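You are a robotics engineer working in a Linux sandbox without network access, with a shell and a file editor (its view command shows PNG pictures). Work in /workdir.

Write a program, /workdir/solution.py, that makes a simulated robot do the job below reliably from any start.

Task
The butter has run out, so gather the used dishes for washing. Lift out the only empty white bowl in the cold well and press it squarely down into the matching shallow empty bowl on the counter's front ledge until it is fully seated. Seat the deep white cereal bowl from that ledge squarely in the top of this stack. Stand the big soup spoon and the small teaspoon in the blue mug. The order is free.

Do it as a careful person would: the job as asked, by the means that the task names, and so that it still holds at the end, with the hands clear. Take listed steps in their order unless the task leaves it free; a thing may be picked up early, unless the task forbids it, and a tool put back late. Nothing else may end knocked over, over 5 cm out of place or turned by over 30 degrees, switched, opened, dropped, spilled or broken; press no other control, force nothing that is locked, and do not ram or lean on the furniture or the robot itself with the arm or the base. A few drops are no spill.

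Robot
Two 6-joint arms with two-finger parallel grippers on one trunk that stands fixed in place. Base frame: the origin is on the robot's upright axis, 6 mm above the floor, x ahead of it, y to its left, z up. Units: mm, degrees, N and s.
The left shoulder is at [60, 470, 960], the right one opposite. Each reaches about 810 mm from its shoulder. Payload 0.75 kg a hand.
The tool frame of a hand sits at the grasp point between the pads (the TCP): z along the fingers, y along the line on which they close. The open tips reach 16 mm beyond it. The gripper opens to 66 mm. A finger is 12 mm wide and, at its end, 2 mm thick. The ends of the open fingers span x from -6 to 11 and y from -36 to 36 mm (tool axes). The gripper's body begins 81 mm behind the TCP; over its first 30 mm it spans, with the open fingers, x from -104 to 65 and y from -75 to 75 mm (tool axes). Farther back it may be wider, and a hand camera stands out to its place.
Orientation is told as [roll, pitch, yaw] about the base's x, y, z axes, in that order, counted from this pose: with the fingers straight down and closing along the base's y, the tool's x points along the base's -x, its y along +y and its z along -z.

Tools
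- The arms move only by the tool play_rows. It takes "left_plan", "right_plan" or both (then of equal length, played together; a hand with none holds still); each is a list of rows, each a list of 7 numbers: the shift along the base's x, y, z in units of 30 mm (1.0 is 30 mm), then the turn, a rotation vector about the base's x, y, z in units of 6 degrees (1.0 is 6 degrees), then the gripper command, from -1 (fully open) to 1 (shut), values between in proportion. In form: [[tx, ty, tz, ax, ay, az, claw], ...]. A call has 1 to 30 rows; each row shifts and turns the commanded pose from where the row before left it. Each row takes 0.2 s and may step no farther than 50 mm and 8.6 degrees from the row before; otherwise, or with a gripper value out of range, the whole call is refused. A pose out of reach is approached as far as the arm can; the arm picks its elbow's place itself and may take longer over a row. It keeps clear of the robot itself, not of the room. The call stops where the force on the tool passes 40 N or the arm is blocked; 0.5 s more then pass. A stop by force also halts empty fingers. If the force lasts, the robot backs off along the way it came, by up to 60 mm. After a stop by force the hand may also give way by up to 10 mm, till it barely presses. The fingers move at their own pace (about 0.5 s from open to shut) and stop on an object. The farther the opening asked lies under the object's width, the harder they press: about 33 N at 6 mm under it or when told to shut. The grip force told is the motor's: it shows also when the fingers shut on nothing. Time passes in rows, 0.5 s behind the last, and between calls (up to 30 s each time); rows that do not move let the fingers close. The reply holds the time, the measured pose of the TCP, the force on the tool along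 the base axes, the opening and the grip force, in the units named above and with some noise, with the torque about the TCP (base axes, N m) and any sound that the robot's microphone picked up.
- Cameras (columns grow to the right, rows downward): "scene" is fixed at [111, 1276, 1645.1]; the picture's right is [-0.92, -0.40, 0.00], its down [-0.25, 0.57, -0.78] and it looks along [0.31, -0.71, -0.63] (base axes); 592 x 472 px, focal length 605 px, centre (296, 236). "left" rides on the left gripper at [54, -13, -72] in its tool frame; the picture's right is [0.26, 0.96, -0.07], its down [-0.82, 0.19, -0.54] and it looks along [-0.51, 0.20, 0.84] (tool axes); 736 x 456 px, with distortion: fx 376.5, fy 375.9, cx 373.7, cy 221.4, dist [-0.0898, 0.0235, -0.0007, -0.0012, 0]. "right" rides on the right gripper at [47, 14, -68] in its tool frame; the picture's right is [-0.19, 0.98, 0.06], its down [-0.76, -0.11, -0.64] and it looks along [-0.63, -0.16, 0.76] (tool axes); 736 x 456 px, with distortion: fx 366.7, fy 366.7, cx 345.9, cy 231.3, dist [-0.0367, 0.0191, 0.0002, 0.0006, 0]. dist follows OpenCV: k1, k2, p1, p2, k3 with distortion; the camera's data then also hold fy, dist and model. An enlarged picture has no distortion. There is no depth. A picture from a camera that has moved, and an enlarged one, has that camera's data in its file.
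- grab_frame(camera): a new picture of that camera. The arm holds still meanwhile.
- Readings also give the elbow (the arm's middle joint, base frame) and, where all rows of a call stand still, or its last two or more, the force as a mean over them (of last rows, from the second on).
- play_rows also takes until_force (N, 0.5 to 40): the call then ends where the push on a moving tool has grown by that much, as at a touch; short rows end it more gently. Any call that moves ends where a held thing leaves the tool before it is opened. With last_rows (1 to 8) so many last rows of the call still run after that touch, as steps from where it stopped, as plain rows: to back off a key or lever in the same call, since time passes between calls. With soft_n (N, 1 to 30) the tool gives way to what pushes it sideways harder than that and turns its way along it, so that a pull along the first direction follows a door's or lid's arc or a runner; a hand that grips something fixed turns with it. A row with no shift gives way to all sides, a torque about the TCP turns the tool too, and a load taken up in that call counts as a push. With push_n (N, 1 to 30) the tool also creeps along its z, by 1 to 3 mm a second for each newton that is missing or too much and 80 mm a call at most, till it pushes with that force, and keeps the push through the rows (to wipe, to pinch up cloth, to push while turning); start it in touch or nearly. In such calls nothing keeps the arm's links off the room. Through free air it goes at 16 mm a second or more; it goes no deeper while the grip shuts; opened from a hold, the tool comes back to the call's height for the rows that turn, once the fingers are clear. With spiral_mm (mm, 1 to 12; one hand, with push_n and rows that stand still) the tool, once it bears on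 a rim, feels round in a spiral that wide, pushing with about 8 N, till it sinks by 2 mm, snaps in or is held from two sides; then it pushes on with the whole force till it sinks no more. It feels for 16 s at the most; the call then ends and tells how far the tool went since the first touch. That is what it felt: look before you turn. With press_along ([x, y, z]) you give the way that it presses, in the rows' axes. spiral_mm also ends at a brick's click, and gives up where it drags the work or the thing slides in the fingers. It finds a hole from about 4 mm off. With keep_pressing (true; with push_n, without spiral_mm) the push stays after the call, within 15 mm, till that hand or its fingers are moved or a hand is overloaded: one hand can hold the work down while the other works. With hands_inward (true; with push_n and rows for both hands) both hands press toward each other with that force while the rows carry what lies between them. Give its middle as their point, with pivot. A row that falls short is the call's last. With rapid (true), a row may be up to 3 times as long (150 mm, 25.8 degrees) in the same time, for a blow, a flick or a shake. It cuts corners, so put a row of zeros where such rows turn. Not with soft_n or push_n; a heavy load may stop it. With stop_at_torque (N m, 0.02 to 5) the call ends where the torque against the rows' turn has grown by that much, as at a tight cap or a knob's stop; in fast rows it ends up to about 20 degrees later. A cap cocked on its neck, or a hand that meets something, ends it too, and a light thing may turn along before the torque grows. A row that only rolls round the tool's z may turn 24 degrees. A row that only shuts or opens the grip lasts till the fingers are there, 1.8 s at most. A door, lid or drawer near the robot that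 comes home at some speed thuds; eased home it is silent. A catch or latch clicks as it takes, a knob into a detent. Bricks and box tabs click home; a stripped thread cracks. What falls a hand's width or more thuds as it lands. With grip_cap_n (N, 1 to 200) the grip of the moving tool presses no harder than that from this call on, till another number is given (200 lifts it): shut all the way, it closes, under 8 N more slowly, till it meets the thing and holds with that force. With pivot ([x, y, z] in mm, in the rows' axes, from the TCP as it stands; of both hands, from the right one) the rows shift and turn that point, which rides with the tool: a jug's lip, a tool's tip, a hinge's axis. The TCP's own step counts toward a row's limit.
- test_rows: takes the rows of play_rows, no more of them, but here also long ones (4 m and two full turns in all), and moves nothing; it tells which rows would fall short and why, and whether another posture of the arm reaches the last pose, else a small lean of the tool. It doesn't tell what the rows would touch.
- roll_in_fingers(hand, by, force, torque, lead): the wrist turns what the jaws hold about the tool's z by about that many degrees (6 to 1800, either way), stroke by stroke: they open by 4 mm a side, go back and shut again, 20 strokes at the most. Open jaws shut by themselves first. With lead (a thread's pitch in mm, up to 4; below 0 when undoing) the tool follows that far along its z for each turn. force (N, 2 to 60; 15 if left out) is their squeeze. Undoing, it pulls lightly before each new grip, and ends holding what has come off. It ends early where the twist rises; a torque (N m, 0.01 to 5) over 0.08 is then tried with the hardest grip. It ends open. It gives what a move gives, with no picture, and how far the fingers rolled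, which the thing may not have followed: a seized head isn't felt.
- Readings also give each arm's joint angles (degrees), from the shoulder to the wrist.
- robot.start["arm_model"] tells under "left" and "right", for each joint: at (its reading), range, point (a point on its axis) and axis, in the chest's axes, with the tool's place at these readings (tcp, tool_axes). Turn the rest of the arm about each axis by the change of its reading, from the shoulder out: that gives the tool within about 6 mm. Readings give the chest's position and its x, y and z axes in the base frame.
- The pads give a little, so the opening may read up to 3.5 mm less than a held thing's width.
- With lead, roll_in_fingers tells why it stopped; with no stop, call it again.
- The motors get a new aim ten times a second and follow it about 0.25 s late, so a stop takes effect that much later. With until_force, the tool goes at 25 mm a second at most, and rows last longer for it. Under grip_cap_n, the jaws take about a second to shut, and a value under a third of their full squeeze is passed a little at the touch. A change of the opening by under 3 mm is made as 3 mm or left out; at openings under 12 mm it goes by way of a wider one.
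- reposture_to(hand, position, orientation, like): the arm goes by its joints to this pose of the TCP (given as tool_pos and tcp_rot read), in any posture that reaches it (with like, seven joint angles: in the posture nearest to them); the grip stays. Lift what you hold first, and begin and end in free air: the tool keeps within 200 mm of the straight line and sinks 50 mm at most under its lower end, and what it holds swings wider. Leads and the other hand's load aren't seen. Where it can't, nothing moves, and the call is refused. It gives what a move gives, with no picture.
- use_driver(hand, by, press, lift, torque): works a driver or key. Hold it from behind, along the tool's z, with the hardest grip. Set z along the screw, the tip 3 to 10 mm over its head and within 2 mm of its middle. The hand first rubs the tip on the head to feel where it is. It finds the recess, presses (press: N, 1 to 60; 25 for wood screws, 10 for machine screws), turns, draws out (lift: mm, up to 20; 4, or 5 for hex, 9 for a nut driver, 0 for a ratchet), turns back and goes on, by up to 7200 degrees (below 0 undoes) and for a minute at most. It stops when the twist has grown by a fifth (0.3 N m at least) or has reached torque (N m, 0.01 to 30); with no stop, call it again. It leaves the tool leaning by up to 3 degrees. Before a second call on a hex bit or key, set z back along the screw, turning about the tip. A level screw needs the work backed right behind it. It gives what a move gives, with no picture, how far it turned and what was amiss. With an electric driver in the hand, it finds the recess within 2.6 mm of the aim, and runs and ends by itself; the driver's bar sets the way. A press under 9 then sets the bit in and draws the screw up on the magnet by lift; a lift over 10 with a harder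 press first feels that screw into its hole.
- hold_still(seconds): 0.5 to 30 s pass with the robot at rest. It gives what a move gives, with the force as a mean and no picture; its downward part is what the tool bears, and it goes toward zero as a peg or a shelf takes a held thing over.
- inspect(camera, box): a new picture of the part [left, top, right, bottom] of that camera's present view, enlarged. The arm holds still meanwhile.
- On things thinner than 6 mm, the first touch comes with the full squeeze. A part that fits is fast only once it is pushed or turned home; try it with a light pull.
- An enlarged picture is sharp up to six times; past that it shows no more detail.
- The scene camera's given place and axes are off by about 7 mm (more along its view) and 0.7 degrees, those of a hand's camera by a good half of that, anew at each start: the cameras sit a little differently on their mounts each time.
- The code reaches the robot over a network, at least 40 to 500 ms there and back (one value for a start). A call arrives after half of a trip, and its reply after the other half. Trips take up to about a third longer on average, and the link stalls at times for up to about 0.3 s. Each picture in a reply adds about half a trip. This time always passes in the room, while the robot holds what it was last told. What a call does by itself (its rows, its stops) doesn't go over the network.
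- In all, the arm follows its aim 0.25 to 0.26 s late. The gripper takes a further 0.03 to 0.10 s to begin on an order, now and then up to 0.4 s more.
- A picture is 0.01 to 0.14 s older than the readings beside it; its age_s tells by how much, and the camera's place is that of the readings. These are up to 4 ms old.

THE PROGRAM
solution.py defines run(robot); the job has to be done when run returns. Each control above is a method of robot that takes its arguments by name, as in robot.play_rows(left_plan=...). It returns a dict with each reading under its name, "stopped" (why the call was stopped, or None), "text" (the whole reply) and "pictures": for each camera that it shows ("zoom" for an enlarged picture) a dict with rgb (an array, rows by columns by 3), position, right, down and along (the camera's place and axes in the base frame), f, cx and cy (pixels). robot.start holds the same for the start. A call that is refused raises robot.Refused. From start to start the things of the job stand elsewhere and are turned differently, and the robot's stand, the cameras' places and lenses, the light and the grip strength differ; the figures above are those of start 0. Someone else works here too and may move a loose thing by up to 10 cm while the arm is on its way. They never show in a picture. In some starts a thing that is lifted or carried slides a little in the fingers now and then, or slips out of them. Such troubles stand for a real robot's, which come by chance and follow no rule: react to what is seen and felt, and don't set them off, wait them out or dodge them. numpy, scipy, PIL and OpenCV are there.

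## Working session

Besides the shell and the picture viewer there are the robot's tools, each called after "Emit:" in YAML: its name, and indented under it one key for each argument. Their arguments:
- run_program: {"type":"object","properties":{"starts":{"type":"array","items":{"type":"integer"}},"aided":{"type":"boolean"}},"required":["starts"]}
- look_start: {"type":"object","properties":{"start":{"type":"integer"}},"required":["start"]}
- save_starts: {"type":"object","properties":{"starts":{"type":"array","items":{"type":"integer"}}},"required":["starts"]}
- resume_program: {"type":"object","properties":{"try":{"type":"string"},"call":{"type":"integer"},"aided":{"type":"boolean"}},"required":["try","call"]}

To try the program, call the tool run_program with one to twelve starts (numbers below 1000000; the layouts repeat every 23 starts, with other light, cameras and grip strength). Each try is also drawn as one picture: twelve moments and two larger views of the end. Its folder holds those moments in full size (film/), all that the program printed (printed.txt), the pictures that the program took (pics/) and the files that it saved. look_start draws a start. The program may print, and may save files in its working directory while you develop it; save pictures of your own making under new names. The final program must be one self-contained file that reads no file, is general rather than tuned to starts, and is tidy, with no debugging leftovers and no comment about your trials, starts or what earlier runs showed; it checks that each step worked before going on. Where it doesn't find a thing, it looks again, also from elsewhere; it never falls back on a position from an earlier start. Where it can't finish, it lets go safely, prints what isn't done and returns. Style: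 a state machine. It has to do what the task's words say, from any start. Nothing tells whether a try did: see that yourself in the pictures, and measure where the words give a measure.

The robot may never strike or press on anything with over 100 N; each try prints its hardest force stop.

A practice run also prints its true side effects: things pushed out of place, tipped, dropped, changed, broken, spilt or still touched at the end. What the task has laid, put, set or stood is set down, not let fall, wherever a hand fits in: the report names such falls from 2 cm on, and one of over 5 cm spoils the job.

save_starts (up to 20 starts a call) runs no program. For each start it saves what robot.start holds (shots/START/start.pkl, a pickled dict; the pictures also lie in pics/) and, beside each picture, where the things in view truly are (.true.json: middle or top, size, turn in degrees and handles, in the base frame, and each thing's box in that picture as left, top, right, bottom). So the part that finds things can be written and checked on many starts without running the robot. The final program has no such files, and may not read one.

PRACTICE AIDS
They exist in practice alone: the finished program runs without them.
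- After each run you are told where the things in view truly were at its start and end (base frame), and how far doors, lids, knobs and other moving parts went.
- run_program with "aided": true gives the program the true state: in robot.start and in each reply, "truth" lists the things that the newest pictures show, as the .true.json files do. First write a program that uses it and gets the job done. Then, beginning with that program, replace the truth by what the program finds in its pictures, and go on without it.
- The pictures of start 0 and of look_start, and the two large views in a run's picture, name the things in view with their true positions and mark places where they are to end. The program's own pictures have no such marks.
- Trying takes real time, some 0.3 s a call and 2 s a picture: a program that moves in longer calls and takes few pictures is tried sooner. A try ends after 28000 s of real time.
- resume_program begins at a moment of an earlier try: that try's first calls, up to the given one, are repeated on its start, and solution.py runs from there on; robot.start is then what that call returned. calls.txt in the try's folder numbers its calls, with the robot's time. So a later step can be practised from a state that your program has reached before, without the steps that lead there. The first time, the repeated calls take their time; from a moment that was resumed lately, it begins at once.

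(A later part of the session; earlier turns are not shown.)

```bash
cd /workdir && cat src/g_room.py
```

```text
# ------------------------------------------------------------------ looking round

def well_edge(pictures, middle, inward):
    """The well's near edge, where the dark ledge ends: a point on it and the way across."""
    angle, distance = bearing(inward), 130.0
    shades = [np.log(blur(picture.rgb.mean(2), 1.0) + 10) for picture in pictures]
    for angles, distances, step in ((np.arange(-45, 46, 1.5), np.arange(-70, 100, 3.0), 5.0),
                                    (np.arange(-2, 2.1, 0.25), np.arange(-6, 6.1, 0.5), 1.2)):
        ways = heading(angle + angles)[:, None, None]
        feet = middle - ways * (distance + distances)[:, None, None]
        lines = feet + np.cross(UP, ways) * np.arange(-250, 251, 10.0)[:, None]
        score, count = 0, 1
        for picture, shade in zip(pictures, shades):
            before, beyond = lines - ways * step, lines + ways * step
            seen = picture.sees(before) & picture.sees(beyond) & (((feet - picture.pose.p) * ways).sum(-1) > 0)
            rise = np.clip(picture.sample(shade, beyond) - picture.sample(shade, before), -1.5, 1.5)
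            score, count = score + (rise * seen).sum(2), count + seen.sum(2)
        best = np.unravel_index(score.argmax(), score.shape)
        if score[best] < 0.3 * count[best] + 5:
            raise Setback("the well's edge is not seen")
        angle, distance = angle + angles[best[0]], distance + distances[best[1]]
    return middle - heading(angle) * distance, heading(angle)


def mug_handle(pictures, mug):
    """The way the mug's handle points: where it is blue beside the mug in all pictures."""
    bend = np.radians(np.arange(-60, 61, 20))[:, None, None]
    points = mug.rim + AROUND * (MUG.radius + 4 + 27 * np.cos(bend)) + UP * (29 * np.sin(bend) - 42)
    blue, count = 0, 3
    for picture in pictures:
        seen = picture.without([mug.hull]).sees(points)
        blue += (np.clip(blueness(picture.sample(blur(picture.rgb, 1.0), points)), -0.05, 0.15) * seen).sum(0)
        count += seen.sum(0)
    return AROUND[gaussian_filter1d(blue / count, 2, mode="wrap").argmax()]


class Room:
    """Takes the pictures and keeps track of where things are."""

    def __init__(self, robot):
        self.robot = robot
        self.survey = Survey({side: Kinematics(robot.start, side) for side in SIDES})
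        self.arms = {side: Arm(robot, side, self.survey, self.obstacles) for side in SIDES}
        self.scene = Picture(robot.start["pictures"]["scene"], "scene")
        self.base = Dish(self.survey, "shallow bowl", SHALLOW)
        self.cereal = Dish(self.survey, "cereal bowl", DEEP)
        self.butter = Dish(self.survey, "butter bowl", SHALLOW, WELL_GUESS)
        self.mug = Dish(self.survey, "blue mug", MUG)
        self.dishes = [self.base, self.cereal, self.butter, self.mug]
        self.spoons = [Spoon("teaspoon", TEASPOON), Spoon("soup spoon", SOUP_SPOON)]
        self.stack = self.base
        self.counter, self.handle, self.others, self.calibrated = None, None, {}, []

    @property
    def known(self):
        return [dish for dish in self.dishes if dish.known]

    @property
    def on_ledge(self):
        return [dish for dish in self.known if dish.height > 0]

    def on_counter(self, point):
        return level(point) + UP * self.survey.counter

    def things(self):
        """The shapes of the loose things, by name."""
        things = {dish.name: Drum(dish.rim, dish.shape.radius) for dish in self.known}
        things.update({spoon.name: spoon.rod for spoon in self.spoons if spoon.pose})
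        if self.mug.known and self.handle is not None:
            for down in (22, 45, 66):
                root = self.mug.rim - UP * down + self.handle * (MUG.radius + 12)
                things["handle", down] = Rod(root, root + self.handle * 13, 15)
        return {**things, **self.others}

    def obstacles(self, side=None):
        """The things and the counter and, for the arm on one side, the other arm."""
        obstacles = {**self.things(), "counter": self.counter or Drum(self.on_counter(UP), 5000)}
        for other in self.arms.values():
            if side and other.side != side:
                _, elbow, wrist = other.kinematics.chain(other.told_joints)
                obstacles.update(arm=Rod(elbow, wrist, 50), hand=Rod(wrist, other.told.apply([0, 0, -80]), 120))
        return obstacles

    def shoot(self, camera, box=None):
        if box:
            data = self.robot.inspect(camera=camera, box=box)["pictures"]["zoom"]
        else:
            data = self.robot.grab_frame(camera=camera)["pictures"][camera]
        arm = self.arms.get(camera)
        picture = Picture(data, camera, arm.told, arm.told_joints, arm.gap) if arm else Picture(data, camera)
        picture.pose = self.survey.camera_pose(picture)
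        if camera == "scene":
            for arm in self.arms.values():
                picture.hide_balls(arm.body(arm.pose) + [0, 0, 0, 5])
                for finger in arm.pose.apply(finger_sections(arm.gap, 4)):
                    picture.hide(np.vstack(finger))
        return picture

    def zoom(self, point, half):
        """An enlarged picture of the scene camera's, `half` to each side of a point."""
        self.scene.pose = self.survey.camera_pose(self.scene)
        reach = np.minimum(half / self.scene.pixel_size(point) / self.scene.size[1], 0.49) * self.scene.size
        middle = np.clip(self.scene.project(point), reach, self.scene.size - reach)
        return self.shoot("scene", [int(v) for v in (*(middle - reach), *(middle + reach))])

    def look(self, arm, target, distance, *angles):
        if not len(arm.load):
            arm.opening = FULL_GAP
        arm.travel(arm.view_of(target, distance, *angles))
        return self.shoot(arm.side)

    def park(self, arm):
        rest = Pose(arm.kinematics.shoulder + [240, 0, 200], FINGERS_DOWN)
        if norm(arm.pose.p - rest.p) > 25:
            arm.travel(rest, 50)

    def use(self, arm):
        """Makes an arm ready for work, with the other one out of its way."""
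        for other in self.arms.values():
            if other is not arm:
                self.park(other)
        if self.calibrated and arm not in self.calibrated:
            self.calibrate(arm)
        return arm

    def nearest_arm(self, *points):
        return min(self.arms.values(),
                   key=lambda arm: max(map(arm.distance_to, points)) - 150 * (arm in self.calibrated))

    def sweep(self, targets):
        """Yields a hand's picture of each of these places that can be viewed, and the place."""
        for target in targets:
            arm = self.nearest_arm(target)
            if arm.distance_to(target) < 850:
                yield self.look(self.use(arm), target, 330), target

    def is_free(self, rim, dish):
        return all(norm(level(rim - other.rim)) > 0.8 * (dish.shape.radius + other.shape.radius)
                   or abs(rim[2] - other.rim[2]) > 90 for other in self.known if other is not dish)

    def spot_dishes(self, picture, centre, half, dishes):
        """Searches a picture for those of the dishes whose places aren't known."""
        for dish in dishes:
            if dish.known:
                continue
            if self.stack.known and picture.camera == "scene":
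                centre, half = self.stack.rim, 520
            at = self.on_counter(centre) + UP * dish.height
            if dish is self.mug:
                fits = filter(None, [mug_in(picture, at, half)])
            elif dish.height < 0:
                fits = [fit for score, fit, empty in bowls_in(picture, [SHALLOW], at, half)
                        if empty and score > 0.25 and self.is_free(picture.onto(fit.pose.p, at[2] + 145), dish)]
            else:
                fits = [fit for score, fit, _ in bowls_in(picture, [SHALLOW, DEEP], at, half) if score > 0.42]
            for fit in fits:
                if not dish.known and self.is_free(fit.pose.p, dish):
                    dish.put(fit.pose.p, dish.height, 2 if dish is self.mug else 15)
                    dish.note(picture, fit)
        self.survey.solve()
        return all(dish.known for dish in dishes)

    def seek_dishes(self, dishes):
        """Searches for dishes with the scene camera, and then with the hands' from place to place."""
        ahead = np.array([500.0, 0, 0])
        if self.spot_dishes(self.shoot("scene"), ahead, 1000, dishes):
            return
        places = [self.on_counter(arm.kinematics.shoulder + heading(way) * far)
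                  for arm in self.arms.values() for way in (-40, 0, 40) for far in (400, 600)]
        near = self.known[0].rim if self.known else ahead
        for picture, place in self.sweep(sorted(places, key=lambda place: norm(place - near))):
            if self.spot_dishes(picture, place, 350, dishes):
                return
        raise Setback("not found: " + ", ".join(dish.name for dish in dishes if not dish.known))

    def unhidden(self, dish, picture):
        """The picture without the parts in which the ledge or a nearer dish hides this one."""
        eye = picture.pose.p
        hulls = [other.hull for other in self.on_ledge if norm(other.rim - eye) < norm(dish.rim - eye)]
        return picture.without(hulls + (self.counter.tiles if self.counter and dish.height < 0 else []))

    def sight(self, dish, picture, reach, rise, least):
        """How a picture shows a dish that is within `reach` of its known place, or None."""
        picture = self.unhidden(dish, picture)
        if picture.sees(rings(dish.rim, [dish.shape.radius])).mean() < least - reach / 300:
            return None
        for score, rim in ring_candidates(picture, dish.shape, dish.rim, reach, rise, 3):
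            fit = fit_vessel(picture, dish.shape, upright(rim), shift=(60, 60, rise))
            if not (fit and fit.seen > least and self.is_free(fit.pose.p, dish)
                    and abs(fit.pose.p[2] - dish.rim[2]) < 2 * rise + 10):
                continue
            if dish is self.mug and norm(rim - dish.rim) > 45 and wall_blueness(picture, rim) < 0.03:
                continue
            if dish.height > 0 and fit.support > 0.65:
                return fit
            if (dish.height < 0 and fit.support + score / fit.seen > 0.85
                    and roughness(picture, dish.shape, fit.pose.p) < 0.11):
                return fit
        return None

    def observe(self, picture, dishes, reach=115.0, rise=10.0, least=0.4):
        """Learns from a picture where these dishes stand. Returns those that it shows."""
        fits = {dish: self.sight(dish, picture, reach, rise, least) for dish in dishes}
        notes = {dish: dish.note(picture, fit) for dish, fit in fits.items() if fit}
        self.survey.solve()
        for dish, sighting in notes.items():
            dish.known = True
            if norm(np.cross(self.survey.difference(sighting)[:3], unit(dish.rim - picture.pose.p))) > 5:
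                self.survey.sightings = [s for s in self.survey.sightings if s is not sighting]
                dish.put(sighting.fit.pose.p, dish.height, 2)
                dish.note(picture, sighting.fit)
                self.survey.solve()
                if dish is self.mug and self.handle is not None:
                    self.handle = mug_handle([picture], dish)
        picture.pose = self.survey.camera_pose(picture)
        return list(notes)

    def locate(self, dish, arm):
        """Finds a dish afresh: about where it was, else wherever it is."""
        for view in ((300, 0, 10, 0), (330, 60, 10, 15), (300, -60, 20, -10)):
            if dish in self.observe(self.look(arm, dish.rim, *view), self.known):
                return
            if not self.observe(self.zoom(dish.rim, 220), [dish], 160):
                break
        self.park(arm)
        if not self.observe(self.zoom(dish.rim, 220), [dish], 160):
            dish.known = False
            self.seek_dishes([dish])
            self.observe(self.look(arm, dish.rim, 300), self.known)

    def find_again(self, dish, arm):
        """Finds a dish that a laden arm hides, and brings the arm back if the dish is where it was."""
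        pose, rim = arm.pose, dish.rim
        arm.travel(arm.aside(self.sight_line(rim)), 20)
        if not self.observe(self.zoom(rim, 220), [dish], 160):
            raise Setback(f"the {dish.name} is not seen")
        if norm(dish.rim - rim) < 15:
            arm.travel(pose, 20)

    def seek_fallen(self, bowl, arm):
        """Searches along the way of a bowl that has left the hand. Returns whether it lies outside the stack."""
        lost = self.on_counter(arm.pose.p)
        self.park(arm)
        middle = (lost + self.on_counter(bowl.rim)) / 2
        places = [bowl.rim + UP * 15, lost + UP * 75, middle - UP * 70, self.stack.rim + UP * 15]
        views = itertools.chain(((self.zoom(place, 240), place) for place in places), self.sweep(places))
        for picture, place in views:
            self.observe(picture, self.on_ledge, 45)
            for pose in fallen_bowls_in(picture, bowl.shape, place, 160):
                if all(norm(np.cross(pose.p - dish.rim, unit(pose.p - picture.pose.p))) > 35 for dish in self.known):
                    bowl.put(pose.p, pose.p[2] - self.survey.counter, 4, pose.R if pose.tilt > 5 else np.eye(3))
                    return True
        return False

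    def sight_line(self, point):
        return Rod(point, self.scene.pose.p, 0)

    def stands_still(self, dish, picture):
        """Whether a picture shows enough of a dish's outline just where it is known to be."""
        fit = fit_vessel(self.unhidden(dish, picture), dish.shape, dish.pose, 7, (3, 3, 2), 0.5)
        return bool(fit) and fit.support > 0.6 and norm(fit.pose.p - dish.rim) < 8

    def calibrate(self, arm):
        """Looks at the ledge from several sides, which shows the errors of the arm's readings."""
        dishes = sorted(self.on_ledge, key=lambda dish: abs(arm.distance_to(dish.rim) - 450))
        dishes = dishes[:1] + [dish for dish in dishes[1:] if arm.distance_to(dish.rim) < 750]
        pictures, sightings = [], 0
        for k, view in enumerate(((330, 0, 15, 0), (300, 65, 0, 20), (270, 110, 30, 0),
                                  (280, -10, -5, -22), (270, -75, 25, -10), (250, 0, 35, 15))):
            with contextlib.suppress(Setback):
                pictures.append(self.look(arm, dishes[k % len(dishes)].rim, *view))
                sightings += len(self.observe(pictures[-1], self.on_ledge, 115, 30 if sightings < 4 else 10))
        if sightings < 3:
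            raise Setback(f"the {arm.side} camera doesn't see the dishes")
        for picture in pictures:
            picture.pose = self.survey.camera_pose(picture)
        self.calibrated.append(arm)
        return pictures

    def tell_bowls_apart(self):
        """Of the two bowls on the ledge, the one with the higher rim is the cereal bowl."""
        if self.base.height > self.cereal.height:
            bowls, rims = (self.base, self.cereal), (self.cereal.rim, self.base.rim)
            self.survey.sightings = [s for s in self.survey.sightings if s.size not in [b.name for b in bowls]]
            for bowl, rim in zip(bowls, rims):
                bowl.put(rim, bowl.shape.height, 15)
            for bowl in bowls:
                self.observe(self.zoom(bowl.rim, 120), [bowl], 40, 25)
            return True
        return False

    def map_out(self):
        """Finds the dishes, the well's edge and the mug's handle."""
        self.seek_dishes(self.dishes)
        for dish in self.dishes:
            self.observe(self.zoom(dish.rim, dish.shape.radius + 45), [dish], 60, 25)
        self.tell_bowls_apart()
        well = self.zoom(self.butter.rim, 240)
        pictures = self.calibrate(self.use(self.nearest_arm(self.butter.rim)))
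        if self.tell_bowls_apart():
            for picture in pictures:
                self.observe(picture, [self.base, self.cereal])
        for dish in self.on_ledge:
            dish.stand_on_counter()
        self.survey.solve()
        for picture in (well, *pictures):
            picture.pose = self.survey.camera_pose(picture)
        self.counter = Counter(*well_edge([p.without([dish.hull for dish in self.on_ledge]) for p in pictures],
                                          self.on_counter(self.butter.rim),
                                          self.butter.rim - (self.base.rim + self.cereal.rim) / 2))
        self.handle = mug_handle(pictures, self.mug)
        self.spot_food(well)

    def spot_food(self, picture):
        """Notes the heaped bowls round the butter bowl, and the trays at its foot."""
        rim = self.butter.rim
        self.others["food"] = Drum(rim - UP * 10, 1000)
        picture = self.unhidden(self.butter, picture).without([self.butter.hull])
        heaps = [(score, other) for score, other in ring_candidates(picture, SHALLOW, rim, 230, 2, 4)
                 if 1.9 < norm(other - rim) / SHALLOW.radius < 3.2 and self.counter.beyond_edge(other) > 50
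                 and roughness(picture, SHALLOW, other) > 0.11]
        for k, (score, other) in enumerate(heaps):
            if score > max(0.2, 0.8 * heaps[0][0]):
                self.others["heaped bowl", k] = Drum(other + UP * 35, SHALLOW.radius)

    def held_bowl(self, arm, shape, held):
        """How the scene camera shows a bowl to sit in a hand, or None; it also finds the stack again."""
        guess = arm.pose.times(held)
        picture = self.zoom((guess.p + self.stack.rim) / 2, 170)
        fit = fit_tilted(picture, shape, guess, arm.pose.p, (4, 4, 3), 0.7)
        hull = (fit.pose if fit else guess).apply(shape.skin * 1.05)
        seen = self.observe(picture.without([hull]), [self.stack], least=0.25)
        return (arm.pose.inverse().times(fit.pose) if fit else None), bool(seen)

    def add_to_stack(self, bowl):
        bowl.shape = bowl.shape.nested_in(self.stack.shape)
        bowl.put(self.stack.rim, bowl.shape.height, 2)
        self.stack.known, self.stack = False, bowl

    def top_of_stack(self, arm):
        """The pose of the stack's top bowl, from the far half of its rim, where no other rim is beside it."""
        bowl = self.stack
        self.park(arm)
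        for view in (None, (300, 0, 40, 0), (300, 40, 25, 25)):
            picture = self.look(arm, bowl.rim, *view) if view else self.zoom(bowl.rim, 130)
            self.observe(picture, [bowl])
            near = bowl.shape.skin[bowl.shape.skin @ unit(level(picture.pose.p - bowl.rim)) > 10]
            fit = fit_tilted(picture.without([bowl.rim + 1.15 * near]), bowl.shape, bowl.pose, bowl.rim + UP * 25,
                             (10, 10, 3), 0.78)
            if fit and fit.seen > 0.4:
                return fit.pose
        self.locate(bowl, arm)
        raise Setback(f"it can't be seen how the {bowl.name} sits")

    def spot_spoons(self, picture, centre, half, spoons, least=0.38):
        """Searches a picture for these spoons lying on the counter. Returns those that it shows."""
        others = [spoon for spoon in self.spoons if spoon.pose and spoon not in spoons]
        picture = picture.without([thing.hull for thing in self.on_ledge + others])
        rated = [(fit.quality - 0.05 * sum(norm(fit.pose.p - place) < 15 for place in spoon.missed_at), fit.pose, spoon)
                 for spoon in spoons
                 for fit in spoons_in(picture, spoon.shape, self.on_counter(centre), half, self.counter.bears)]
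        found = []
        for quality, pose, spoon in sorted(rated, key=lambda entry: -entry[0]):
            if quality > least and spoon not in found and all(other.rod.distance(pose.p) > 5 for other in found):
                spoon.pose, spoon.in_mug = pose, False
                found.append(spoon)
        return found

    def seek_spoons(self, spoons):
        """Searches along the ledge, from the mug outward, with the scene camera and then with the hands'."""
        counter = self.counter
        middle = self.on_counter(self.mug.rim - counter.inward * counter.beyond_edge(self.mug.rim))
        away = counter.along * np.sign((self.mug.rim - self.stack.rim) @ counter.along)
        axes = np.array([away, -counter.inward * counter.LEDGE_DEPTH])
        zooms = ((self.zoom(place, 190), place) for place in middle + [(-20, 0.6), (220, 0.5)] @ axes)
        places = middle + [(280, 0.7), (60, 0.75), (190, 0.3), (-100, 0.75), (0, 0.2), (420, 0.4), (200, -0.2),
                           (-300, 0.7), (-250, 0.2), (-520, 0.5)] @ axes
        for picture, place in itertools.chain(zooms, self.sweep(places)):
            self.observe(picture, self.on_ledge)
            self.spot_spoons(picture, place, 180, [spoon for spoon in spoons if not spoon.pose])
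            if all(spoon.pose for spoon in spoons):
                return

    def free_side_of_mug(self):
        """The way from the mug's middle that leads away from a spoon standing in it."""
        return sum((unit(level(spoon.pose.R[:, 2])) for spoon in self.spoons if spoon.in_mug), np.zeros(3))

    def sight_in_mug(self, spoon, picture):
        """Whether a picture shows a spoon's handle sticking out of the mug; notes which way it leans."""
        others = [other.hull for other in self.spoons if other.pose and other is not spoon]
        picture = picture.without([self.mug.hull, *others])
        aside, way = level(spoon.pose.apply(spoon.shape.tip) - self.mug.rim), level(spoon.pose.R[:, 0])
        fits = [fit_spoon(picture, spoon.shape, pose) for slid in (0, 10)
                for pose in standing_poses(spoon.shape, self.mug, aside + unit(way) * slid, -8, AROUND[::2])]
        fit = max(fits, key=lambda fit: fit.handle - angle_between(level(fit.pose.R[:, 0]), way) / 900)
        if fit.handle > 0.45:
            spoon.pose = fit.pose
        return fit.handle > 0.45

    def sight_handle(self, spoon, picture):
        """Corrects a spoon's place sideways from a close picture. Returns whether its handle is there."""
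        fit = max((fit_spoon(picture, spoon.shape, spoon.pose.shifted(spoon.pose.R[:, 1] * aside))
                   for aside in (-10, -5, 0, 5, 10)), key=lambda fit: fit.handle)
        if fit.handle < 0.3:
            return False
        point = spoon.shape.handle_point(HANDLE_SHARE * spoon.shape.length)
        spoon.pose = spoon.pose.shifted(spoon.pose.R[:, 1] * spoon.pose.local(fit.pose.apply(point))[1])
        return True
```

```bash
cd /workdir && cat src/h_plans.py src/i_job.py
```

```text
# ------------------------------------------------------------------ choosing grasps

BITE = 19.0  # how far the fingertips reach past a bowl's rim
RIM_GAP, HANDLE_GAP = 40.0, 34.0
HANDLE_SHARE = 0.29  # where a spoon is pinched, as a share of its length from the handle's end
MUG_DEPTH, MUG_BORE = 88.0, 35.0
OVER_MUG = MUG_DEPTH + 22

# `pose` is the tool's; `held` is the thing's pose in the tool frame once the fingers have squared it up.
Grasp = namedtuple("Grasp", "score clearance pose held")


def rim_pinch(dish, flip, azimuth, steeper, pitch, skew):
    """The tool's pose to pinch a bowl's wall, and how it then holds the bowl.

    The pads are `steeper` than the wall and `skew` to the rim, and the fingers are pitched in their plane.
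    """
    out, around = heading(azimuth), heading(azimuth + 90)
    wall = turn(around * dish.shape.slant)
    closing = flip * wall @ out
    fingers = turn(closing * pitch) @ wall @ -UP
    square = np.column_stack([np.cross(closing, fingers), closing, fingers])
    R = turn(wall @ UP * skew) @ turn(-around * steeper) @ square
    lip, past = out * (dish.shape.radius - 2), BITE / np.cos(np.radians(pitch)) ** 0.5 - TIP
    return dish.pose.times(Pose(lip + R[:, 2] * past, R)), Pose(lip + fingers * past, square).inverse()


def bowl_grasp(arm, dish):
    """The best way for this arm to pinch a bowl: clear of things, and as square to the wall as can be."""
    obstacles = arm.obstacles(arm.side)

    def rated(flip, angles):
        pose, held = rim_pinch(dish, flip, *angles)
        slack = arm.slack(pose)
        if slack < 0.5:
            return Grasp(-1000 - arm.distance_to(pose.apply([0, 0, -200])), -1000, pose, held)
        clearance = arm.clearance([pose, arm.raised(pose, 50)], obstacles, RIM_GAP, [dish.name, "food"]).min()
        score = 30 * np.tanh(clearance / 16) + min(clearance, 0) + min(slack, 12) / 4
        return Grasp(score - np.abs(angles) @ [0, 0.25, 0.1, 0.2], clearance, pose, held)

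    seeds = [(flip, np.array(angles, float)) for flip, *angles in itertools.product(
        (1, -1), range(0, 360, 15), (0, 25), range(-45, 46, 15), (0,))]
    seeds.sort(key=lambda seed: -rated(*seed).score)
    chance, results = np.random.default_rng(0), []
    for flip, angles in seeds[:5]:
        best = rated(flip, angles)
        for spread in np.geomspace(9, 1, 220):
            tried = np.clip(angles + chance.normal(0, spread, 4), [-720, -10, -50, -25], [720, 45, 50, 25])
            grasp = rated(flip, tried)
            if grasp.score > best.score:
                best, angles = grasp, tried
        results.append(best)
    return max(results, key=lambda grasp: grasp.score)


def handiest(room, arm, held, places, dish, above, least=3.0):
    """Of these poses for a held thing in a dish, the best to come down to from `above` higher, with its score.

    It is the better, the less the arm hides the dish from the scene camera.
    """
    obstacles, sight, best = room.obstacles(arm.side), {"sight": room.sight_line(dish.rim)}, (-np.inf, None)
    touching = [dish.name, "counter", *(spoon.name for spoon in room.spoons if spoon.in_mug and dish is room.mug)]
    for place in places:
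        pose = place.times(held.inverse())
        way = [pose.shifted(UP * by) for by in (0, above / 2, above)]
        slack = arm.slack(*way)
        clearance = arm.clearance(way, obstacles, 20, touching).min() if slack > least else 0
        if clearance > 4:
            score = (min(clearance, 30) + min(slack, 25) - np.abs(arm.joints_at(pose) - arm.told_joints).max() / 15
                     + min(arm.clearance(way[1:], sight, 20, sight).min() - 45, 0) / 4)
            best = max(best, (score, place), key=lambda entry: entry[0])
    return best


def placing_pose(room, arm, held, places, dish, above):
    place = handiest(room, arm, held, places, dish, above)[1]
    if not place:
        raise Setback(f"the {arm.side} arm has no room at the {dish.name}")
    return place


def all_round(point):
    return [Pose(point, turn([0, 0, yaw])) for yaw in range(0, 360, 10)]


def handle_pinch(shape, flip, pitch, roll=0.0, share=HANDLE_SHARE):
    """The tool's pose in a lying spoon's frame: tips on the counter, fingers pitched towards the head."""
    fingers, closing = turn([roll, 0, 0]) @ turn([0, -pitch, 0]) @ -UP, turn([roll, 0, 0]) @ [0, flip, 0]
    R = np.column_stack([np.cross(closing, fingers), closing, fingers])
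    heel = [FINGER[0, 2] if flip * pitch > 0 else FINGER[0, 1], 0, TIP]
    return Pose(np.array([(share - 0.5) * shape.length, 0, 0]) - R @ heel, R)


def standing_poses(shape, mug, aside=np.zeros(3), gap=6.0, ways=AROUND[::4]):
    """Poses of a spoon on the mug's floor, `aside` from its middle, with its back `gap` from the rim."""
    poses = []
    for way in ways:
        lean = np.degrees(np.arctan2(MUG_BORE - gap - aside @ way - shape.tip[2], MUG_DEPTH))
        R = turn([0, 0, bearing(-way)]) @ turn([0, 90 - lean, 0])
        poses.append(Pose(mug.rim - UP * MUG_DEPTH + aside - R @ shape.tip, R))
    return poses


def standing_pinches(room, arm, shape):
    """The pinches with which an arm can stand a spoon in the mug, each with its merit."""
    pinches = []
    for flip, pitch in itertools.product((1, -1), (34, 28, 20, 10, 1)):
        pinch = handle_pinch(shape, flip, pitch)
        score, place = handiest(room, arm, pinch.inverse(), standing_poses(shape, room.mug), room.mug, OVER_MUG, 13)
        if place:
            pinches.append((pinch, score / 2 - abs(pitch - 26) / 3))
    return pinches


def shifting_pinches(shape):
    """The pinches that are good enough to lay a spoon elsewhere, each with its merit."""
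    return [(handle_pinch(shape, flip, pitch, roll, share), -abs(roll) / 2 - abs(pitch) / 8)
            for flip, pitch, roll, share in itertools.product(
                (1, -1), range(-39, 42, 10), (0, -10, 10, -20, 20), (0.55, 0.42, 0.3))]


def spoon_grasp(arm, pose, pinches, obstacles, least):
    """The best of these pinches for a spoon lying in this pose that keeps `least` from things, or None."""
    grasps = []
    for pinch, merit in pinches:
        tool = pose.times(pinch)
        slack = arm.slack(tool)
        if slack > 4:
            clearance = arm.clearance([tool, arm.raised(tool, 45)], obstacles, HANDLE_GAP, ["counter"]).min()
            if clearance > least:
                grasps.append(Grasp(merit + min(clearance, 30) + min(slack, 12), clearance, tool, pinch.inverse()))
    return max(grasps, key=lambda grasp: grasp.score, default=None)


def free_spots(room, spoon):
    """Yields poses in which a spoon would lie clear of all else on the ledge, the nearest first."""
    things = [thing for name, thing in room.things().items() if name != spoon.name]
    spots = [Pose(point, turn([0, 0, yaw]) @ spoon.pose.R) for yaw in range(-150, 181, 30)
             for point in plane_grid(room.on_counter(room.mug.rim), 320, 40).reshape(-1, 3)]
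    for spot in sorted(spots, key=lambda s: norm(s.p - spoon.pose.p) + angle_between(s.R[:, 0], spoon.pose.R[:, 0])):
        outline = spot.apply(spoon.shape.outline[::4])
        depth = -room.counter.beyond_edge(outline)
        if (30 < depth.min() and depth.max() < room.counter.LEDGE_DEPTH - 30
                and all(thing.distance(outline).min() > 30 for thing in things)):
            yield spot


def spoon_plan(room, spoon, present=None):
    """Which arm takes a spoon and how, and where it lays it if it can't go to the mug at once."""
    arms = list(room.arms.values())
    obstacles = {name: thing for name, thing in room.obstacles().items() if name != spoon.name}
    pinches = {arm: standing_pinches(room, arm, spoon.shape) for arm in arms}

    def ranked(grasps):
        return sorted(((arm, grasp) for arm, grasp in zip(arms, grasps) if grasp),
                      key=lambda pair: -pair[1].score - 12 * (pair[0] in room.calibrated) - 60 * (pair[0] is present))

    for arm, grasp in ranked(spoon_grasp(arm, spoon.pose, pinches[arm], obstacles, 12) for arm in arms):
        return arm, grasp, None
    rough = shifting_pinches(spoon.shape)
    for arm, grasp in ranked(spoon_grasp(arm, spoon.pose, rough, obstacles, 2) for arm in arms):
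        for spot in free_spots(room, spoon):
            if (spoon_grasp(arm, spot, [(grasp.held.inverse(), 0)], obstacles, 15)
                    and any(all(spoon_grasp(taker, spot.shifted(off), pinches[taker], obstacles, 15)
                                for off in 15 * AROUND[::30]) for taker in {arm, *room.calibrated})):
                return arm, grasp, spot
    raise Setback(f"the {spoon.name} can't be taken where it lies")


# ------------------------------------------------------------------ the job

class Job:
    """The state machine. Each state is a method that returns the next one."""

    MOST_SETBACKS = 6
    SQUARE = 3.0  # the most that a seated bowl may tilt

    def __init__(self, robot):
        self.room = room = Room(robot)
        self.troubles = (Setback, robot.Refused)
        self.todo = {room: self.look_round, room.butter: self.find_bowl, room.cereal: self.find_bowl,
                     **{spoon: self.find_spoon for spoon in room.spoons}}
        self.setbacks = dict.fromkeys(self.todo, 0)
        self.doubted = []
        self.item = self.arm = self.grasp = self.held = self.place = self.pressed = None

    def run(self):
        state = self.choose
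        while state:
            try:
                state = state()
            except self.troubles as trouble:
                print(f"Setback: {trouble}")
                state = self.recover

    def choose(self):
        room = self.room
        for item, state in self.todo.items():
            waits = room in self.todo or (item is room.cereal and room.stack is room.base)
            if self.setbacks[item] < self.MOST_SETBACKS and (item is room or not waits):
                self.item = item
                return state
        return self.finish

    def done(self):
        del self.todo[self.item]
        return self.choose

    def make_sure_of(self, dish):
        """Turns back if a dish can't be seen in its place, unless a fresh look has shown it there since."""
        room = self.room
        if not (room.stands_still(dish, room.zoom(dish.rim, 130)) or room.stands_still(dish, room.shoot(self.arm.side))
                or any(norm(dish.rim - place) < 8 for place in self.doubted)):
            self.doubted.append(dish.rim)
            raise Setback(f"the {dish.name} is not seen where it was")

    def look_round(self):
        self.room.map_out()
        return self.done

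    def find_bowl(self):
        room, bowl = self.room, self.item
        if not bowl.known and not room.seek_fallen(bowl, self.arm):
            return self.count_in_stack
        self.arm = arm = room.use(room.nearest_arm(bowl.rim, room.stack.rim))
        if bowl.pose.tilt < 5:
            room.locate(bowl, arm)
        self.grasp = bowl_grasp(arm, bowl)
        if self.grasp.clearance < -5:
            raise Setback(f"the {bowl.name} can't be reached")
        return self.take_bowl

    def take_bowl(self):
        room, arm, bowl, grasp = self.room, self.arm, self.item, self.grasp
        arm.opening = RIM_GAP
        arm.travel(arm.raised(grasp.pose, 150), 20)
        if not arm.lower(grasp.pose, (110, 75, 45)):
            raise Setback(f"the way down to the {bowl.name} is blocked")
        self.make_sure_of(bowl)
        if not arm.lower(grasp.pose, (20, 6, 0)):
            raise Setback(f"the fingers don't get over the {bowl.name}'s rim")
        self.held = grasp.held.shifted(arm.pose.local(grasp.pose.p) * [1, 0, 1])
        arm.grip(0)
        arm.load, bowl.known = self.held.apply(bowl.shape.skin), False
        arm.lift((25, 60, 120, 190) if bowl.height < 0 else (25, 50))
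        return self.carry_bowl

    def carry_bowl(self):
        room, arm, bowl = self.room, self.arm, self.item
        for _ in range(4):
            seat = room.stack.rim + UP * bowl.shape.nesting
            self.place = placing_pose(room, arm, self.held, all_round(seat), room.stack, 80)
            tool = self.place.times(self.held.inverse())
            arm.travel(tool.shifted(UP * 80), 20)
            arm.lower(tool, (60,))
            held, seen = room.held_bowl(arm, bowl.shape, self.held)
            if held:
                self.held, arm.load = held, held.apply(bowl.shape.skin)
            if not seen:
                room.find_again(room.stack, arm)
            if norm(level(room.stack.rim - seat)) < 15:
                return self.nest_bowl
        raise Setback(f"the {room.stack.name} doesn't stand still")

    def nest_bowl(self):
        room, arm, bowl = self.room, self.arm, self.item
        seat = room.stack.rim + UP * bowl.shape.nesting
        tool = Pose(seat, self.place.R).times(self.held.inverse()).shifted(UP * max(16 - bowl.shape.nesting, 1))
        if not arm.lower(tool, (45, 30, 18, 10)):
            raise Setback(f"the {bowl.name} doesn't go into the stack")
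        arm.lower(tool, (4, 0))
        arm.let_go(14, 50)
        arm.lift((50,))
        return self.count_in_stack

    def count_in_stack(self):
        self.room.add_to_stack(self.item)
        self.todo[self.item] = self.square_bowl
        return self.square_bowl

    def square_bowl(self):
        """Eases down the high side of a bowl that sits askew."""
        room, bowl = self.room, self.item
        pose = room.top_of_stack(self.arm)
        if pose.tilt > (self.SQUARE if self.pressed is bowl else 2 * self.SQUARE):
            high = unit(np.cross(np.cross(pose.R[:, 2], UP), pose.R[:, 2]))
            with self.fingers_over(pose.p + high * (bowl.shape.radius - 2), bearing(high) + np.array([0, 180])) as tool:
                self.arm.ease_down(tool.p[2] - high[2] * bowl.shape.radius)
            room.top_of_stack(self.arm)
        return self.press_bowl

    def press_bowl(self):
        room, arm, bowl = self.room, self.arm, self.item
        with self.fingers_over(bowl.rim - UP * bowl.shape.depth, range(0, 360, 10)) as tool:
            arm.press(18, 3)
            self.pressed, above_seat = bowl, arm.pose.p[2] - tool.p[2]
        if abs(above_seat) > 7:
            raise Setback(f"the {bowl.name} is not felt at the depth of its seat")
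        if room.top_of_stack(arm).tilt > self.SQUARE:
            raise Setback(f"the {bowl.name} sits askew")
        return self.done

    @contextlib.contextmanager
    def fingers_over(self, point, yaws):
        """Holds the shut fingers just over a point of the stack; gives the tool's pose with them on it."""
        room, arm = self.room, self.arm
        tips = Pose(np.array([2.5, 0, TIP]), FINGERS_DOWN)
        lean = arm.raised(Pose(point, turn([0, 0, arm.bearing_to(point)]) @ FINGERS_DOWN), 110).R
        lean = turn(np.degrees(np.cross(-UP, lean[:, 2])) * 1.3)
        places = [Pose(point, lean @ turn([0, 0, yaw])) for yaw in yaws]
        tool = placing_pose(room, arm, tips, places, room.stack, 60).times(tips.inverse())
        clear = max(room.stack.rim[2] - point[2], 0) + 45
        arm.opening = 0
        arm.travel(arm.raised(tool, clear), 20)
        arm.lower(tool, (25, 12))
        yield tool
        arm.lift((30, clear))

    def find_spoon(self):
        room, spoon = self.room, self.item
        if not spoon.pose:
            room.seek_spoons(room.spoons)
        if not spoon.pose:
            self.setbacks[spoon] += 1
            raise Setback(f"the {spoon.name} is not found")
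        self.arm = arm = room.use(spoon_plan(room, spoon)[0])
        picture = room.look(arm, spoon.pose.p, 290)
        room.observe(picture, room.on_ledge)
        if not (room.spot_spoons(picture, spoon.pose.p, 25, [spoon], 0.3)
                or room.spot_spoons(picture, spoon.pose.p, 130, [spoon])):
            spoon.missed_at.append(spoon.pose.p)
            spoon.pose = None
            raise Setback(f"the {spoon.name} is not where it was")
        taker, self.grasp, self.place = spoon_plan(room, spoon, arm)
        if taker is not arm:
            raise Setback(f"the {spoon.name} lies better for the other arm")
        return self.take_spoon

    def take_spoon(self):
        room, arm, spoon, self.held = self.room, self.arm, self.item, self.grasp.held
        arm.opening = HANDLE_GAP
        arm.travel(arm.raised(self.grasp.pose, 110), 20)
        if not arm.lower(self.grasp.pose, (75, 45)):
            raise Setback(f"the way down to the {spoon.name} is blocked")
        if not room.sight_handle(spoon, room.shoot(arm.side)):
            raise Setback(f"the {spoon.name} is not where it was")
        arm.lower(spoon.pose.times(self.held.inverse()), (25, 12, 6))
        arm.press(3, 1.6)
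        arm.grip(0)
        arm.load, spoon.pose = self.held.apply(spoon.shape.outline[::3]), None
        arm.lift((20, 45))
        return self.shift_spoon if self.place else self.carry_spoon

    def shift_spoon(self):
        self.set_down(self.place.times(self.held.inverse()))
        self.item.pose = self.place
        self.setbacks[self.item] += 0.5
        return self.choose

    def set_down(self, tool):
        arm = self.arm
        arm.travel(arm.raised(tool, 45), 20)
        arm.lower(tool, (25, 12, 6))
        arm.press(3, 1.6)
        arm.let_go(arm.gap + 16, 40)

    def carry_spoon(self):
        room, arm, spoon, mug = self.room, self.arm, self.item, self.room.mug
        for _ in range(4):
            rim = mug.rim
            places = standing_poses(spoon.shape, mug, 8 * room.free_side_of_mug())
            self.place = placing_pose(room, arm, self.held, places, mug, OVER_MUG)
            tool = self.place.times(self.held.inverse())
            arm.travel(arm.raised(tool, OVER_MUG + 20), 20)
            arm.lower(tool, (OVER_MUG,))
            if not room.observe(room.zoom(rim + UP * 60, 170), [mug]):
                room.find_again(mug, arm)
            self.place = self.place.shifted(mug.rim - rim)
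            if norm(mug.rim - rim) < 10:
                return self.stand_spoon
        raise Setback("the mug doesn't stand still")

    def stand_spoon(self):
        """Lowers a spoon into the mug, working it past one that is already there."""
        room, arm, spoon = self.room, self.arm, self.item
        if not arm.lower(self.place.times(self.held.inverse()), (MUG_DEPTH + 8, 78, 60)):
            raise Setback(f"the {spoon.name} doesn't go into the mug")
        self.make_sure_of(room.mug)
        free, ahead = room.free_side_of_mug(), unit(level(self.place.R[:, 2]))
        for step in np.array([0, 7, 14]) * (1 if free @ ahead > -0.3 else -0.7):
            self.place = standing_poses(spoon.shape, room.mug, 8 * free + step * ahead, ways=[-ahead])[0]
            tool = self.place.times(self.held.inverse())
            if arm.lower(tool, (40, 24, 11)):
                arm.lower(tool, (4, 0))
                break
        if arm.pose.p[2] - tool.p[2] > 30:
            raise Setback(f"the {spoon.name} doesn't get down to the mug's floor")
        spoon.pose, spoon.in_mug = self.place, True
        self.todo[spoon] = self.check_spoon
        arm.let_go(arm.gap + 16, 60)
        arm.lift((50,))
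        return self.check_spoon

    def check_spoon(self):
        """Makes sure that a spoon stands in the mug, and looks for it on the ledge if that isn't seen."""
        room, arm, spoon = self.room, self.arm, self.item
        for spin in (0, 60, -60):
            side = bearing(-spoon.pose.R[:, 0]) - arm.bearing_to(room.mug.rim)
            view = (spoon.pose.apply(spoon.shape.handle_point(45)), 270, spin, *(30 * heading(side + spin)[:2]))
            for picture in (room.look(arm, *view), room.zoom(room.mug.rim, 120)):
                room.observe(picture, [room.mug])
                if room.sight_in_mug(spoon, picture):
                    return self.done
        pose, spoon.pose = spoon.pose, None
        room.seek_spoons([spoon])
        if spoon.pose:
            self.todo[spoon] = self.find_spoon
        else:
            spoon.pose = pose
            self.setbacks[spoon] += 2
        raise Setback(f"the {spoon.name} is not seen in the mug")

    def recover(self):
        """Puts back what is still held and gets the hand clear."""
        self.setbacks[self.item] += 1
        arm = self.arm
        if arm:
            with contextlib.suppress(*self.troubles):
                if len(arm.load):
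                    self.set_down(self.grasp.pose)
            with contextlib.suppress(*self.troubles):
                arm.load = NO_LOAD
                while arm.pose.p[2] < self.room.survey.counter + 120 and arm.lift((50,)) > 10:
                    pass
        return self.choose

    def finish(self):
        for arm in self.room.arms.values():
            with contextlib.suppress(*self.troubles):
                self.room.park(arm)
        left = [item.name for item in self.todo if item is not self.room]
        print("Not done: " + ", ".join(left) if left else "All done.")


def run(robot):
    Job(robot).run()
```

```bash
cd /workdir && cat src/z_dev.py; cat dev/t34.py; cat dev/lib.py; cat dev/ed.py; cat build.sh
```

```text
import pickle, time, traceback
np.set_printoptions(precision=1, suppress=True, linewidth=220)
def log(*a):
    with open('log.txt','a') as f: print(*a,file=f)
TN={'shallow bowl':'spare bowl','blue mug':'mug'}
class Dev: T={}; fresh={}; calls=0; job=None; n=0; t=0
def note_truth(r):
    Dev.fresh={}
    for t in r.get('truth') or []:
        if 'centre' in t and 'size' in t:
            if t['name']=='mug' and t['size'][2]!=95: continue
            if t['name']=='mug' and 'spare bowl' in Dev.T and norm(np.subtract(t['centre'],Dev.T['spare bowl']['centre']))>480: continue
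            old=Dev.T.get(t['name']); Dev.T[t['name']]=Dev.fresh[t['name']]=t
            if old and t['name'] in ('mug','spare bowl','butter bowl','cereal bowl','teaspoon','soup spoon') and (norm(np.subtract(t['centre'],old['centre']))>1.9 or abs(t['tilt']-old['tilt'])>1):
                log('  TRUE',t['name'],t['centre'],'moved',np.subtract(t['centre'],old['centre']),'yaw',t['yaw'],'tilt',t['tilt'],'z',t['foot_top_z'])
def rim_of(n):
    t=Dev.T[n]; f=np.array([*t['centre'][:2],t['foot_top_z'][1]])
    if n=='mug': f-=18.4*heading(t['yaw'])
    return f
class Spy:
    def __init__(s,robot): s.r=robot; s.start=robot.start; s.Refused=robot.Refused; note_truth(robot.start); note_truth(robot.start)
    def __getattr__(s,k):
        def f(**kw):
            r=getattr(s.r,k)(**kw); Dev.calls+=1; Dev.t=r.get('time',Dev.t)
            if r.get('pictures'): note_truth(r)
            if r.get('stopped') and 'passed its limit' not in r['stopped']: log('  STOPPED',r['stopped'][:250])
            for l in r.get('text','').split('\n'):
                if 'sound' in l or 'heard' in l: log('  SOUND',l[:200])
            return r
        return f
_play=Arm.play
def play(self,poses,rest=0,**o):
    r='SLIP'
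    try:
        r=_play(self,poses,rest,**o); return r
    finally: log('     play',Dev.calls,self.side[0],len(poses),o or '','at',self.pose.p,'err',(self.pose.p-poses[-1].p) if len(poses) else '',turn_vector(self.pose.R@poses[-1].R.T) if len(poses) else '','F',self.force,'bend',round(self.told_joints[2]-self.kinematics.crank),'gap',self.gap,(r or '').replace('(the readings are from after the stop); the commanded pose is now the measured one','').replace('the force on the tool passed its limit','FORCE'))
Arm.play=play
def wrap(cls,name,after):
    f=getattr(cls,name)
    def g(self,*a,**k):
        r=f(self,*a,**k); after(self,r,*a); return r
    setattr(cls,name,g)
def keep(pic,tag,**extra):
    d=dict(pic.__dict__); d.update(pose=tuple(pic.pose),told=tuple(pic.told),tool=pic.tool and tuple(pic.tool),rgb=pic.rgb.astype(np.uint8),tone=None,soft=None,free=pic.free.astype(np.uint8))
    j=Dev.job; room=j.room
    pickle.dump(dict(pic=d,T=dict(Dev.T),tool=j.arm and tuple(j.arm.pose),held=j.held and tuple(j.held),item=getattr(j.item,'name',''),rims={x.name:x.rim for x in room.known},counter=room.counter and tuple(room.counter),handle=room.handle,spoons={s.name:(tuple(s.pose),s.in_mug) for s in room.spoons if s.pose},**extra),open(f'k{Dev.calls:03d}_{tag}.pkl','wb'))
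def held_err(tag):
    j=Dev.job; n=getattr(j.item,'name','')
    if n in Dev.fresh and j.arm and len(j.arm.load):
        P=j.arm.pose.times(j.held); t=Dev.fresh[n]; c=P.apply([0,0,t['size'][2]/2*(1 if 'spoon' in n else -1)])
        log('  HELD',tag,n,'err',c-t['centre'],'in tool',(c-t['centre'])@j.arm.pose.R,'tilt',round(angle_between(P.R[:,2],UP),1),t['tilt'])
def shot(self,pic,*a): keep(pic,Dev.state+'_'+pic.camera[0]); held_err('pic')
wrap(Room,'shoot',shot)
wrap(Room,'sight',lambda s,f,dish,pic,*a: f and log('    sight',pic.camera,dish.name,f'{f.support:.2f} {f.seen:.2f}',f.pose.p-dish.rim,turn_vector(f.pose.R)[:2]))
def still(s,r,dish,pic):
    f=fit_vessel(s.unhidden(dish,pic),dish.shape,upright(dish.rim),7,(3,3,2),.5); log('  still',pic.camera,r,f and f'{f.support:.2f} {f.seen:.2f} {f.pose.p-dish.rim}')
wrap(Room,'stands_still',still)
wrap(Room,'spot_food',lambda s,r,pic: log('  food',[(d.top-s.butter.rim)@np.array([s.counter.inward,s.counter.along]).T for d in s.others.values()],'wall',round(s.counter.beyond_edge(s.butter.rim))))
def spoon_err(sp):
    if sp.name not in Dev.T or not sp.pose: return ''
    t=Dev.T[sp.name]; return f"{sp.name} err {-sp.pose.local(t['centre'])+[0,0,t['size'][2]/2]} yaw {(bearing(sp.pose.R[:,0])-t['yaw']+180)%360-180:.1f}"
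wrap(Room,'spot_spoons',lambda s,r,*a: log('  spoons',*[spoon_err(x) or x.name for x in r]))
wrap(Room,'sight_handle',lambda s,r,sp,pic: log('  handle',r,spoon_err(sp)))
_si=spoons_in
def spoons_in(*a):
    r=_si(*a); log('    quality',a[1].length,[round(float(f.quality),2) for f in r[:3]]); return r
wrap(Room,'sight_in_mug',lambda s,r,sp,pic: log('  in mug',pic.camera,r,spoon_err(sp)))
wrap(Room,'held_bowl',lambda s,r,arm,sh,held: log('  held_bowl',r[0] and (r[0].p-held.p,round(angle_between(r[0].R[:,2],held.R[:,2]),1)),'stack seen',r[1]))
wrap(Room,'top_of_stack',lambda s,r,arm: log('  top tilt',np.degrees(r.R[:2,2]),'true',Dev.T.get(s.stack.name,{}).get('tilt')))
wrap(Arm,'press',lambda s,r,f,t: f>10 and log('  pressed',f,'at',round(s.pose.apply([2.5,0,16])[2]-Dev.job.item.rim[2]+Dev.job.item.shape.depth,1)))
wrap(Arm,'ease_down',lambda s,r,z: log('  eased',round(s.pose.p[2]-z,1),s.force))
wrap(Room,'seek_fallen',lambda s,r,b,a: log('  FALLEN',r,b.rim,round(b.pose.tilt,1),Dev.T.get(b.name)))
wrap(Room,'find_again',lambda s,r,b,a: log('  AGAIN',b.name))
def report(room):
    log('  ERR',*[f'{d.name[:4]}{d.place[1]} {d.rim-rim_of(TN.get(d.name,d.name))}' for d in room.known if TN.get(d.name,d.name) in Dev.T],'counter',round(room.survey.counter,1))
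def state_logger(name):
    f=getattr(Job,name)
    def g(self):
        Dev.state=name; log('STATE',name,getattr(self.item,'name',''),'call',Dev.calls,'t',Dev.t,'cpu',round(time.process_time()))
        try: r=f(self)
        except Exception as e:
            log('SETBACK',repr(e)); raise
        if name in ('look_round','find_bowl','find_spoon','carry_bowl','carry_spoon'): report(self.room); held_err('end')
        if name.startswith('find') and self.grasp:
            g_=self.grasp; log('  GRASP',self.arm.side,f'{g_.score:.0f} clear {g_.clearance:.0f}',g_.pose.p,'fingers',g_.held.R[2],'q',self.arm.joints_at(g_.pose),'turns',turn_vector(g_.pose.times(g_.held).R)[:2],'relay',self.place.p if name=='find_spoon' and self.place else None)
        return r
    setattr(Job,name,g)
for n in list(vars(Job)):
    if n.endswith(('_bowl','_spoon','_round')) or n in ('recover','finish'): state_logger(n)
def run(robot):
    Dev.job=Job(Spy(robot))
    if SKIP_BOWLS: del Dev.job.todo[Dev.job.room.butter],Dev.job.todo[Dev.job.room.cereal]
    Dev.job.run()
SKIP_BOWLS=False
from lib import *
import sys
from types import SimpleNamespace as NS
from multiprocessing import Pool
def best(p,k,n,P):
    mug=NS(rim=k['rims']['blue mug']); sh=SH[n]
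    others=[Pose(*v[0]).apply(SH[m].outline+4*SH[m].normals) for m,v in k['spoons'].items() if m!=n]
    q=p.without([mug.rim+MUG.skin,*others]); back=bearing(-P.R[:,2])
    fits=[(fit_spoon(q,sh,standing_poses(sh,mug,-way*slid,-8,[way])[0]),slid,d) for d in range(-72,73,6) for way in [heading(back+d)] for slid in (-10,0,10,20,30)]
    return q,max(fits,key=lambda f:f[0].handle-abs(f[2])/900)
def one(f):
    p,k=kept(f); n=k['item']
    if 'check' in f:
        if n not in k['spoons']: return
        P=Pose(*k['spoons'][n][0])
    q,(fit,slid,d)=best(p,k,n,P); t=k['T'][n]
    im=shade(q); thick(im,p,fit.pose.apply(SH[n].outline[::2]))
    c=p.project(k['rims']['blue mug']+UP*30).astype(int); im=np.pad(im,((400,400),(400,400),(0,0)))[c[1]+400-170:c[1]+570,c[0]+230:c[0]+570].copy()
    _,(neg,_,_)=best(p,k,n,swung(P,k['rims']['blue mug'],UP*180))
    cv2.putText(im,f'{f[8:24]} {fit.handle:.2f}',(3,14),0,.5,(255,255,0),2)
    return f"{f[8:24]} {f[-5]} {n[:3]} {fit.handle:.2f} neg {neg.handle:.2f} slid {slid} tilt {fit.pose.tilt:.0f}/{t['tilt']} yaw {(bearing(fit.pose.R[:,2])-t['yaw']+180)%360-180:.0f}",fit.handle,im
with Pool(2) as P: R=[r for r in P.map(one,sorted(sum((glob.glob(f'../runs/{r}_*/k*check_spoon_?.pkl') for r in sys.argv[1:]),[]))) if r]
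for r in R: print(r[0])
mont([r[2] for r in sorted(R,key=lambda r:r[1])[:15]],'/workdir/view/a.png',5,340)
import glob
src=''.join(open(f).read() for f in sorted(glob.glob('/workdir/src/[a-y]_*.py')))
open('/workdir/dev/_sol.py','w').write(src)
from _sol import *
from util import *
from mont import mont
np.set_printoptions(precision=2,suppress=True,linewidth=200)
def rim_of(T,n):
    t=T[n]; f=np.array([*t['centre'][:2],t['foot_top_z'][1]])
    if n=='mug': f[:2]-=18.4*np.array([np.cos(np.radians(t['yaw'])),np.sin(np.radians(t['yaw']))])
    return f
def draw(im,pic,P,col=(0,255,0)):
    for u in pic.project(P).reshape(-1,2):
        x,y=np.rint(np.clip(u,-9,9999)).astype(int)
        if 0<=x<im.shape[1] and 0<=y<im.shape[0]: im[y,x]=col
def bright(pic,g=.6): return (255*(pic.rgb/255)**g).astype(np.uint8)
def scatter(x,y,title='',w=270,h=200):
    im=np.full((h,w,3),255,np.uint8); x=np.array(x); y=np.array(y)
    X=lambda v:int(10+(w-20)*(v-x.min())/(np.ptp(x)+1e-9)); Y=lambda v:int(h-10-(h-34)*(v-y.min())/(np.ptp(y)+1e-9))
    cv2.line(im,(X(0),0),(X(0),h),(200,200,200)); cv2.line(im,(0,Y(0)),(w,Y(0)),(200,200,200)); cv2.rectangle(im,(0,0),(w-1,h-1),(0,0,0))
    col=cv2.applyColorMap(np.linspace(0,255,len(x)).astype(np.uint8)[None],cv2.COLORMAP_JET)[0][:,::-1]
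    for a,b,c in zip(x,y,col): cv2.circle(im,(X(a),Y(b)),2,tuple(int(v*.8) for v in c),-1)
    cv2.putText(im,f'{title} x{x.min():.2f}..{x.max():.2f} y{y.min():.2f}..{y.max():.2f}',(3,12),0,.38,(0,0,0)); return im
def kept(f):
    k=pickle.load(open(f,'rb')); d=k['pic']; p=Picture.__new__(Picture); p.__dict__=d
    p.pose=Pose(*d['pose']); p.told=Pose(*d['told']); p.tool=d['tool'] and Pose(*d['tool']); p.rgb=d['rgb'].astype(np.float32); p.tone=np.sqrt(p.rgb+4); p.soft=blur(p.tone,.7); p.free=d['free'].astype(np.float32)
    return p,k
def shade(p,g=.6):
    im=bright(p,g); im[p.free<.5,0]//=2; return im
def thick(im,pic,P,col=(0,255,0),r=1):
    for u in pic.project(P).reshape(-1,2): cv2.circle(im,np.rint(np.clip(u,-9,9999)).astype(int).tolist(),r,col,-1)
SH={'teaspoon':TEASPOON,'soup spoon':SOUP_SPOON}

def sub(p,a,b,n=1):
    p='/workdir/src/'+p; s=open(p).read(); assert a in s,(p,a); open(p,'w').write(s.replace(a,b) if n==0 else s.replace(a,b,n))
def between(p,a,b,new):
    p='/workdir/src/'+p; s=open(p).read(); i=s.index(a); j=s.index(b,i) if b else len(s); open(p,'w').write(s[:i]+new+s[j:])
#!/bin/bash
cd /workdir; if [ "$1" = final ]; then cat src/[a-y]_*.py > solution.py; else cat src/[a-z]_*.py > solution.py; fi; python -m pyflakes solution.py 2>/dev/null || python -m py_compile solution.py; wc -l solution.py
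```

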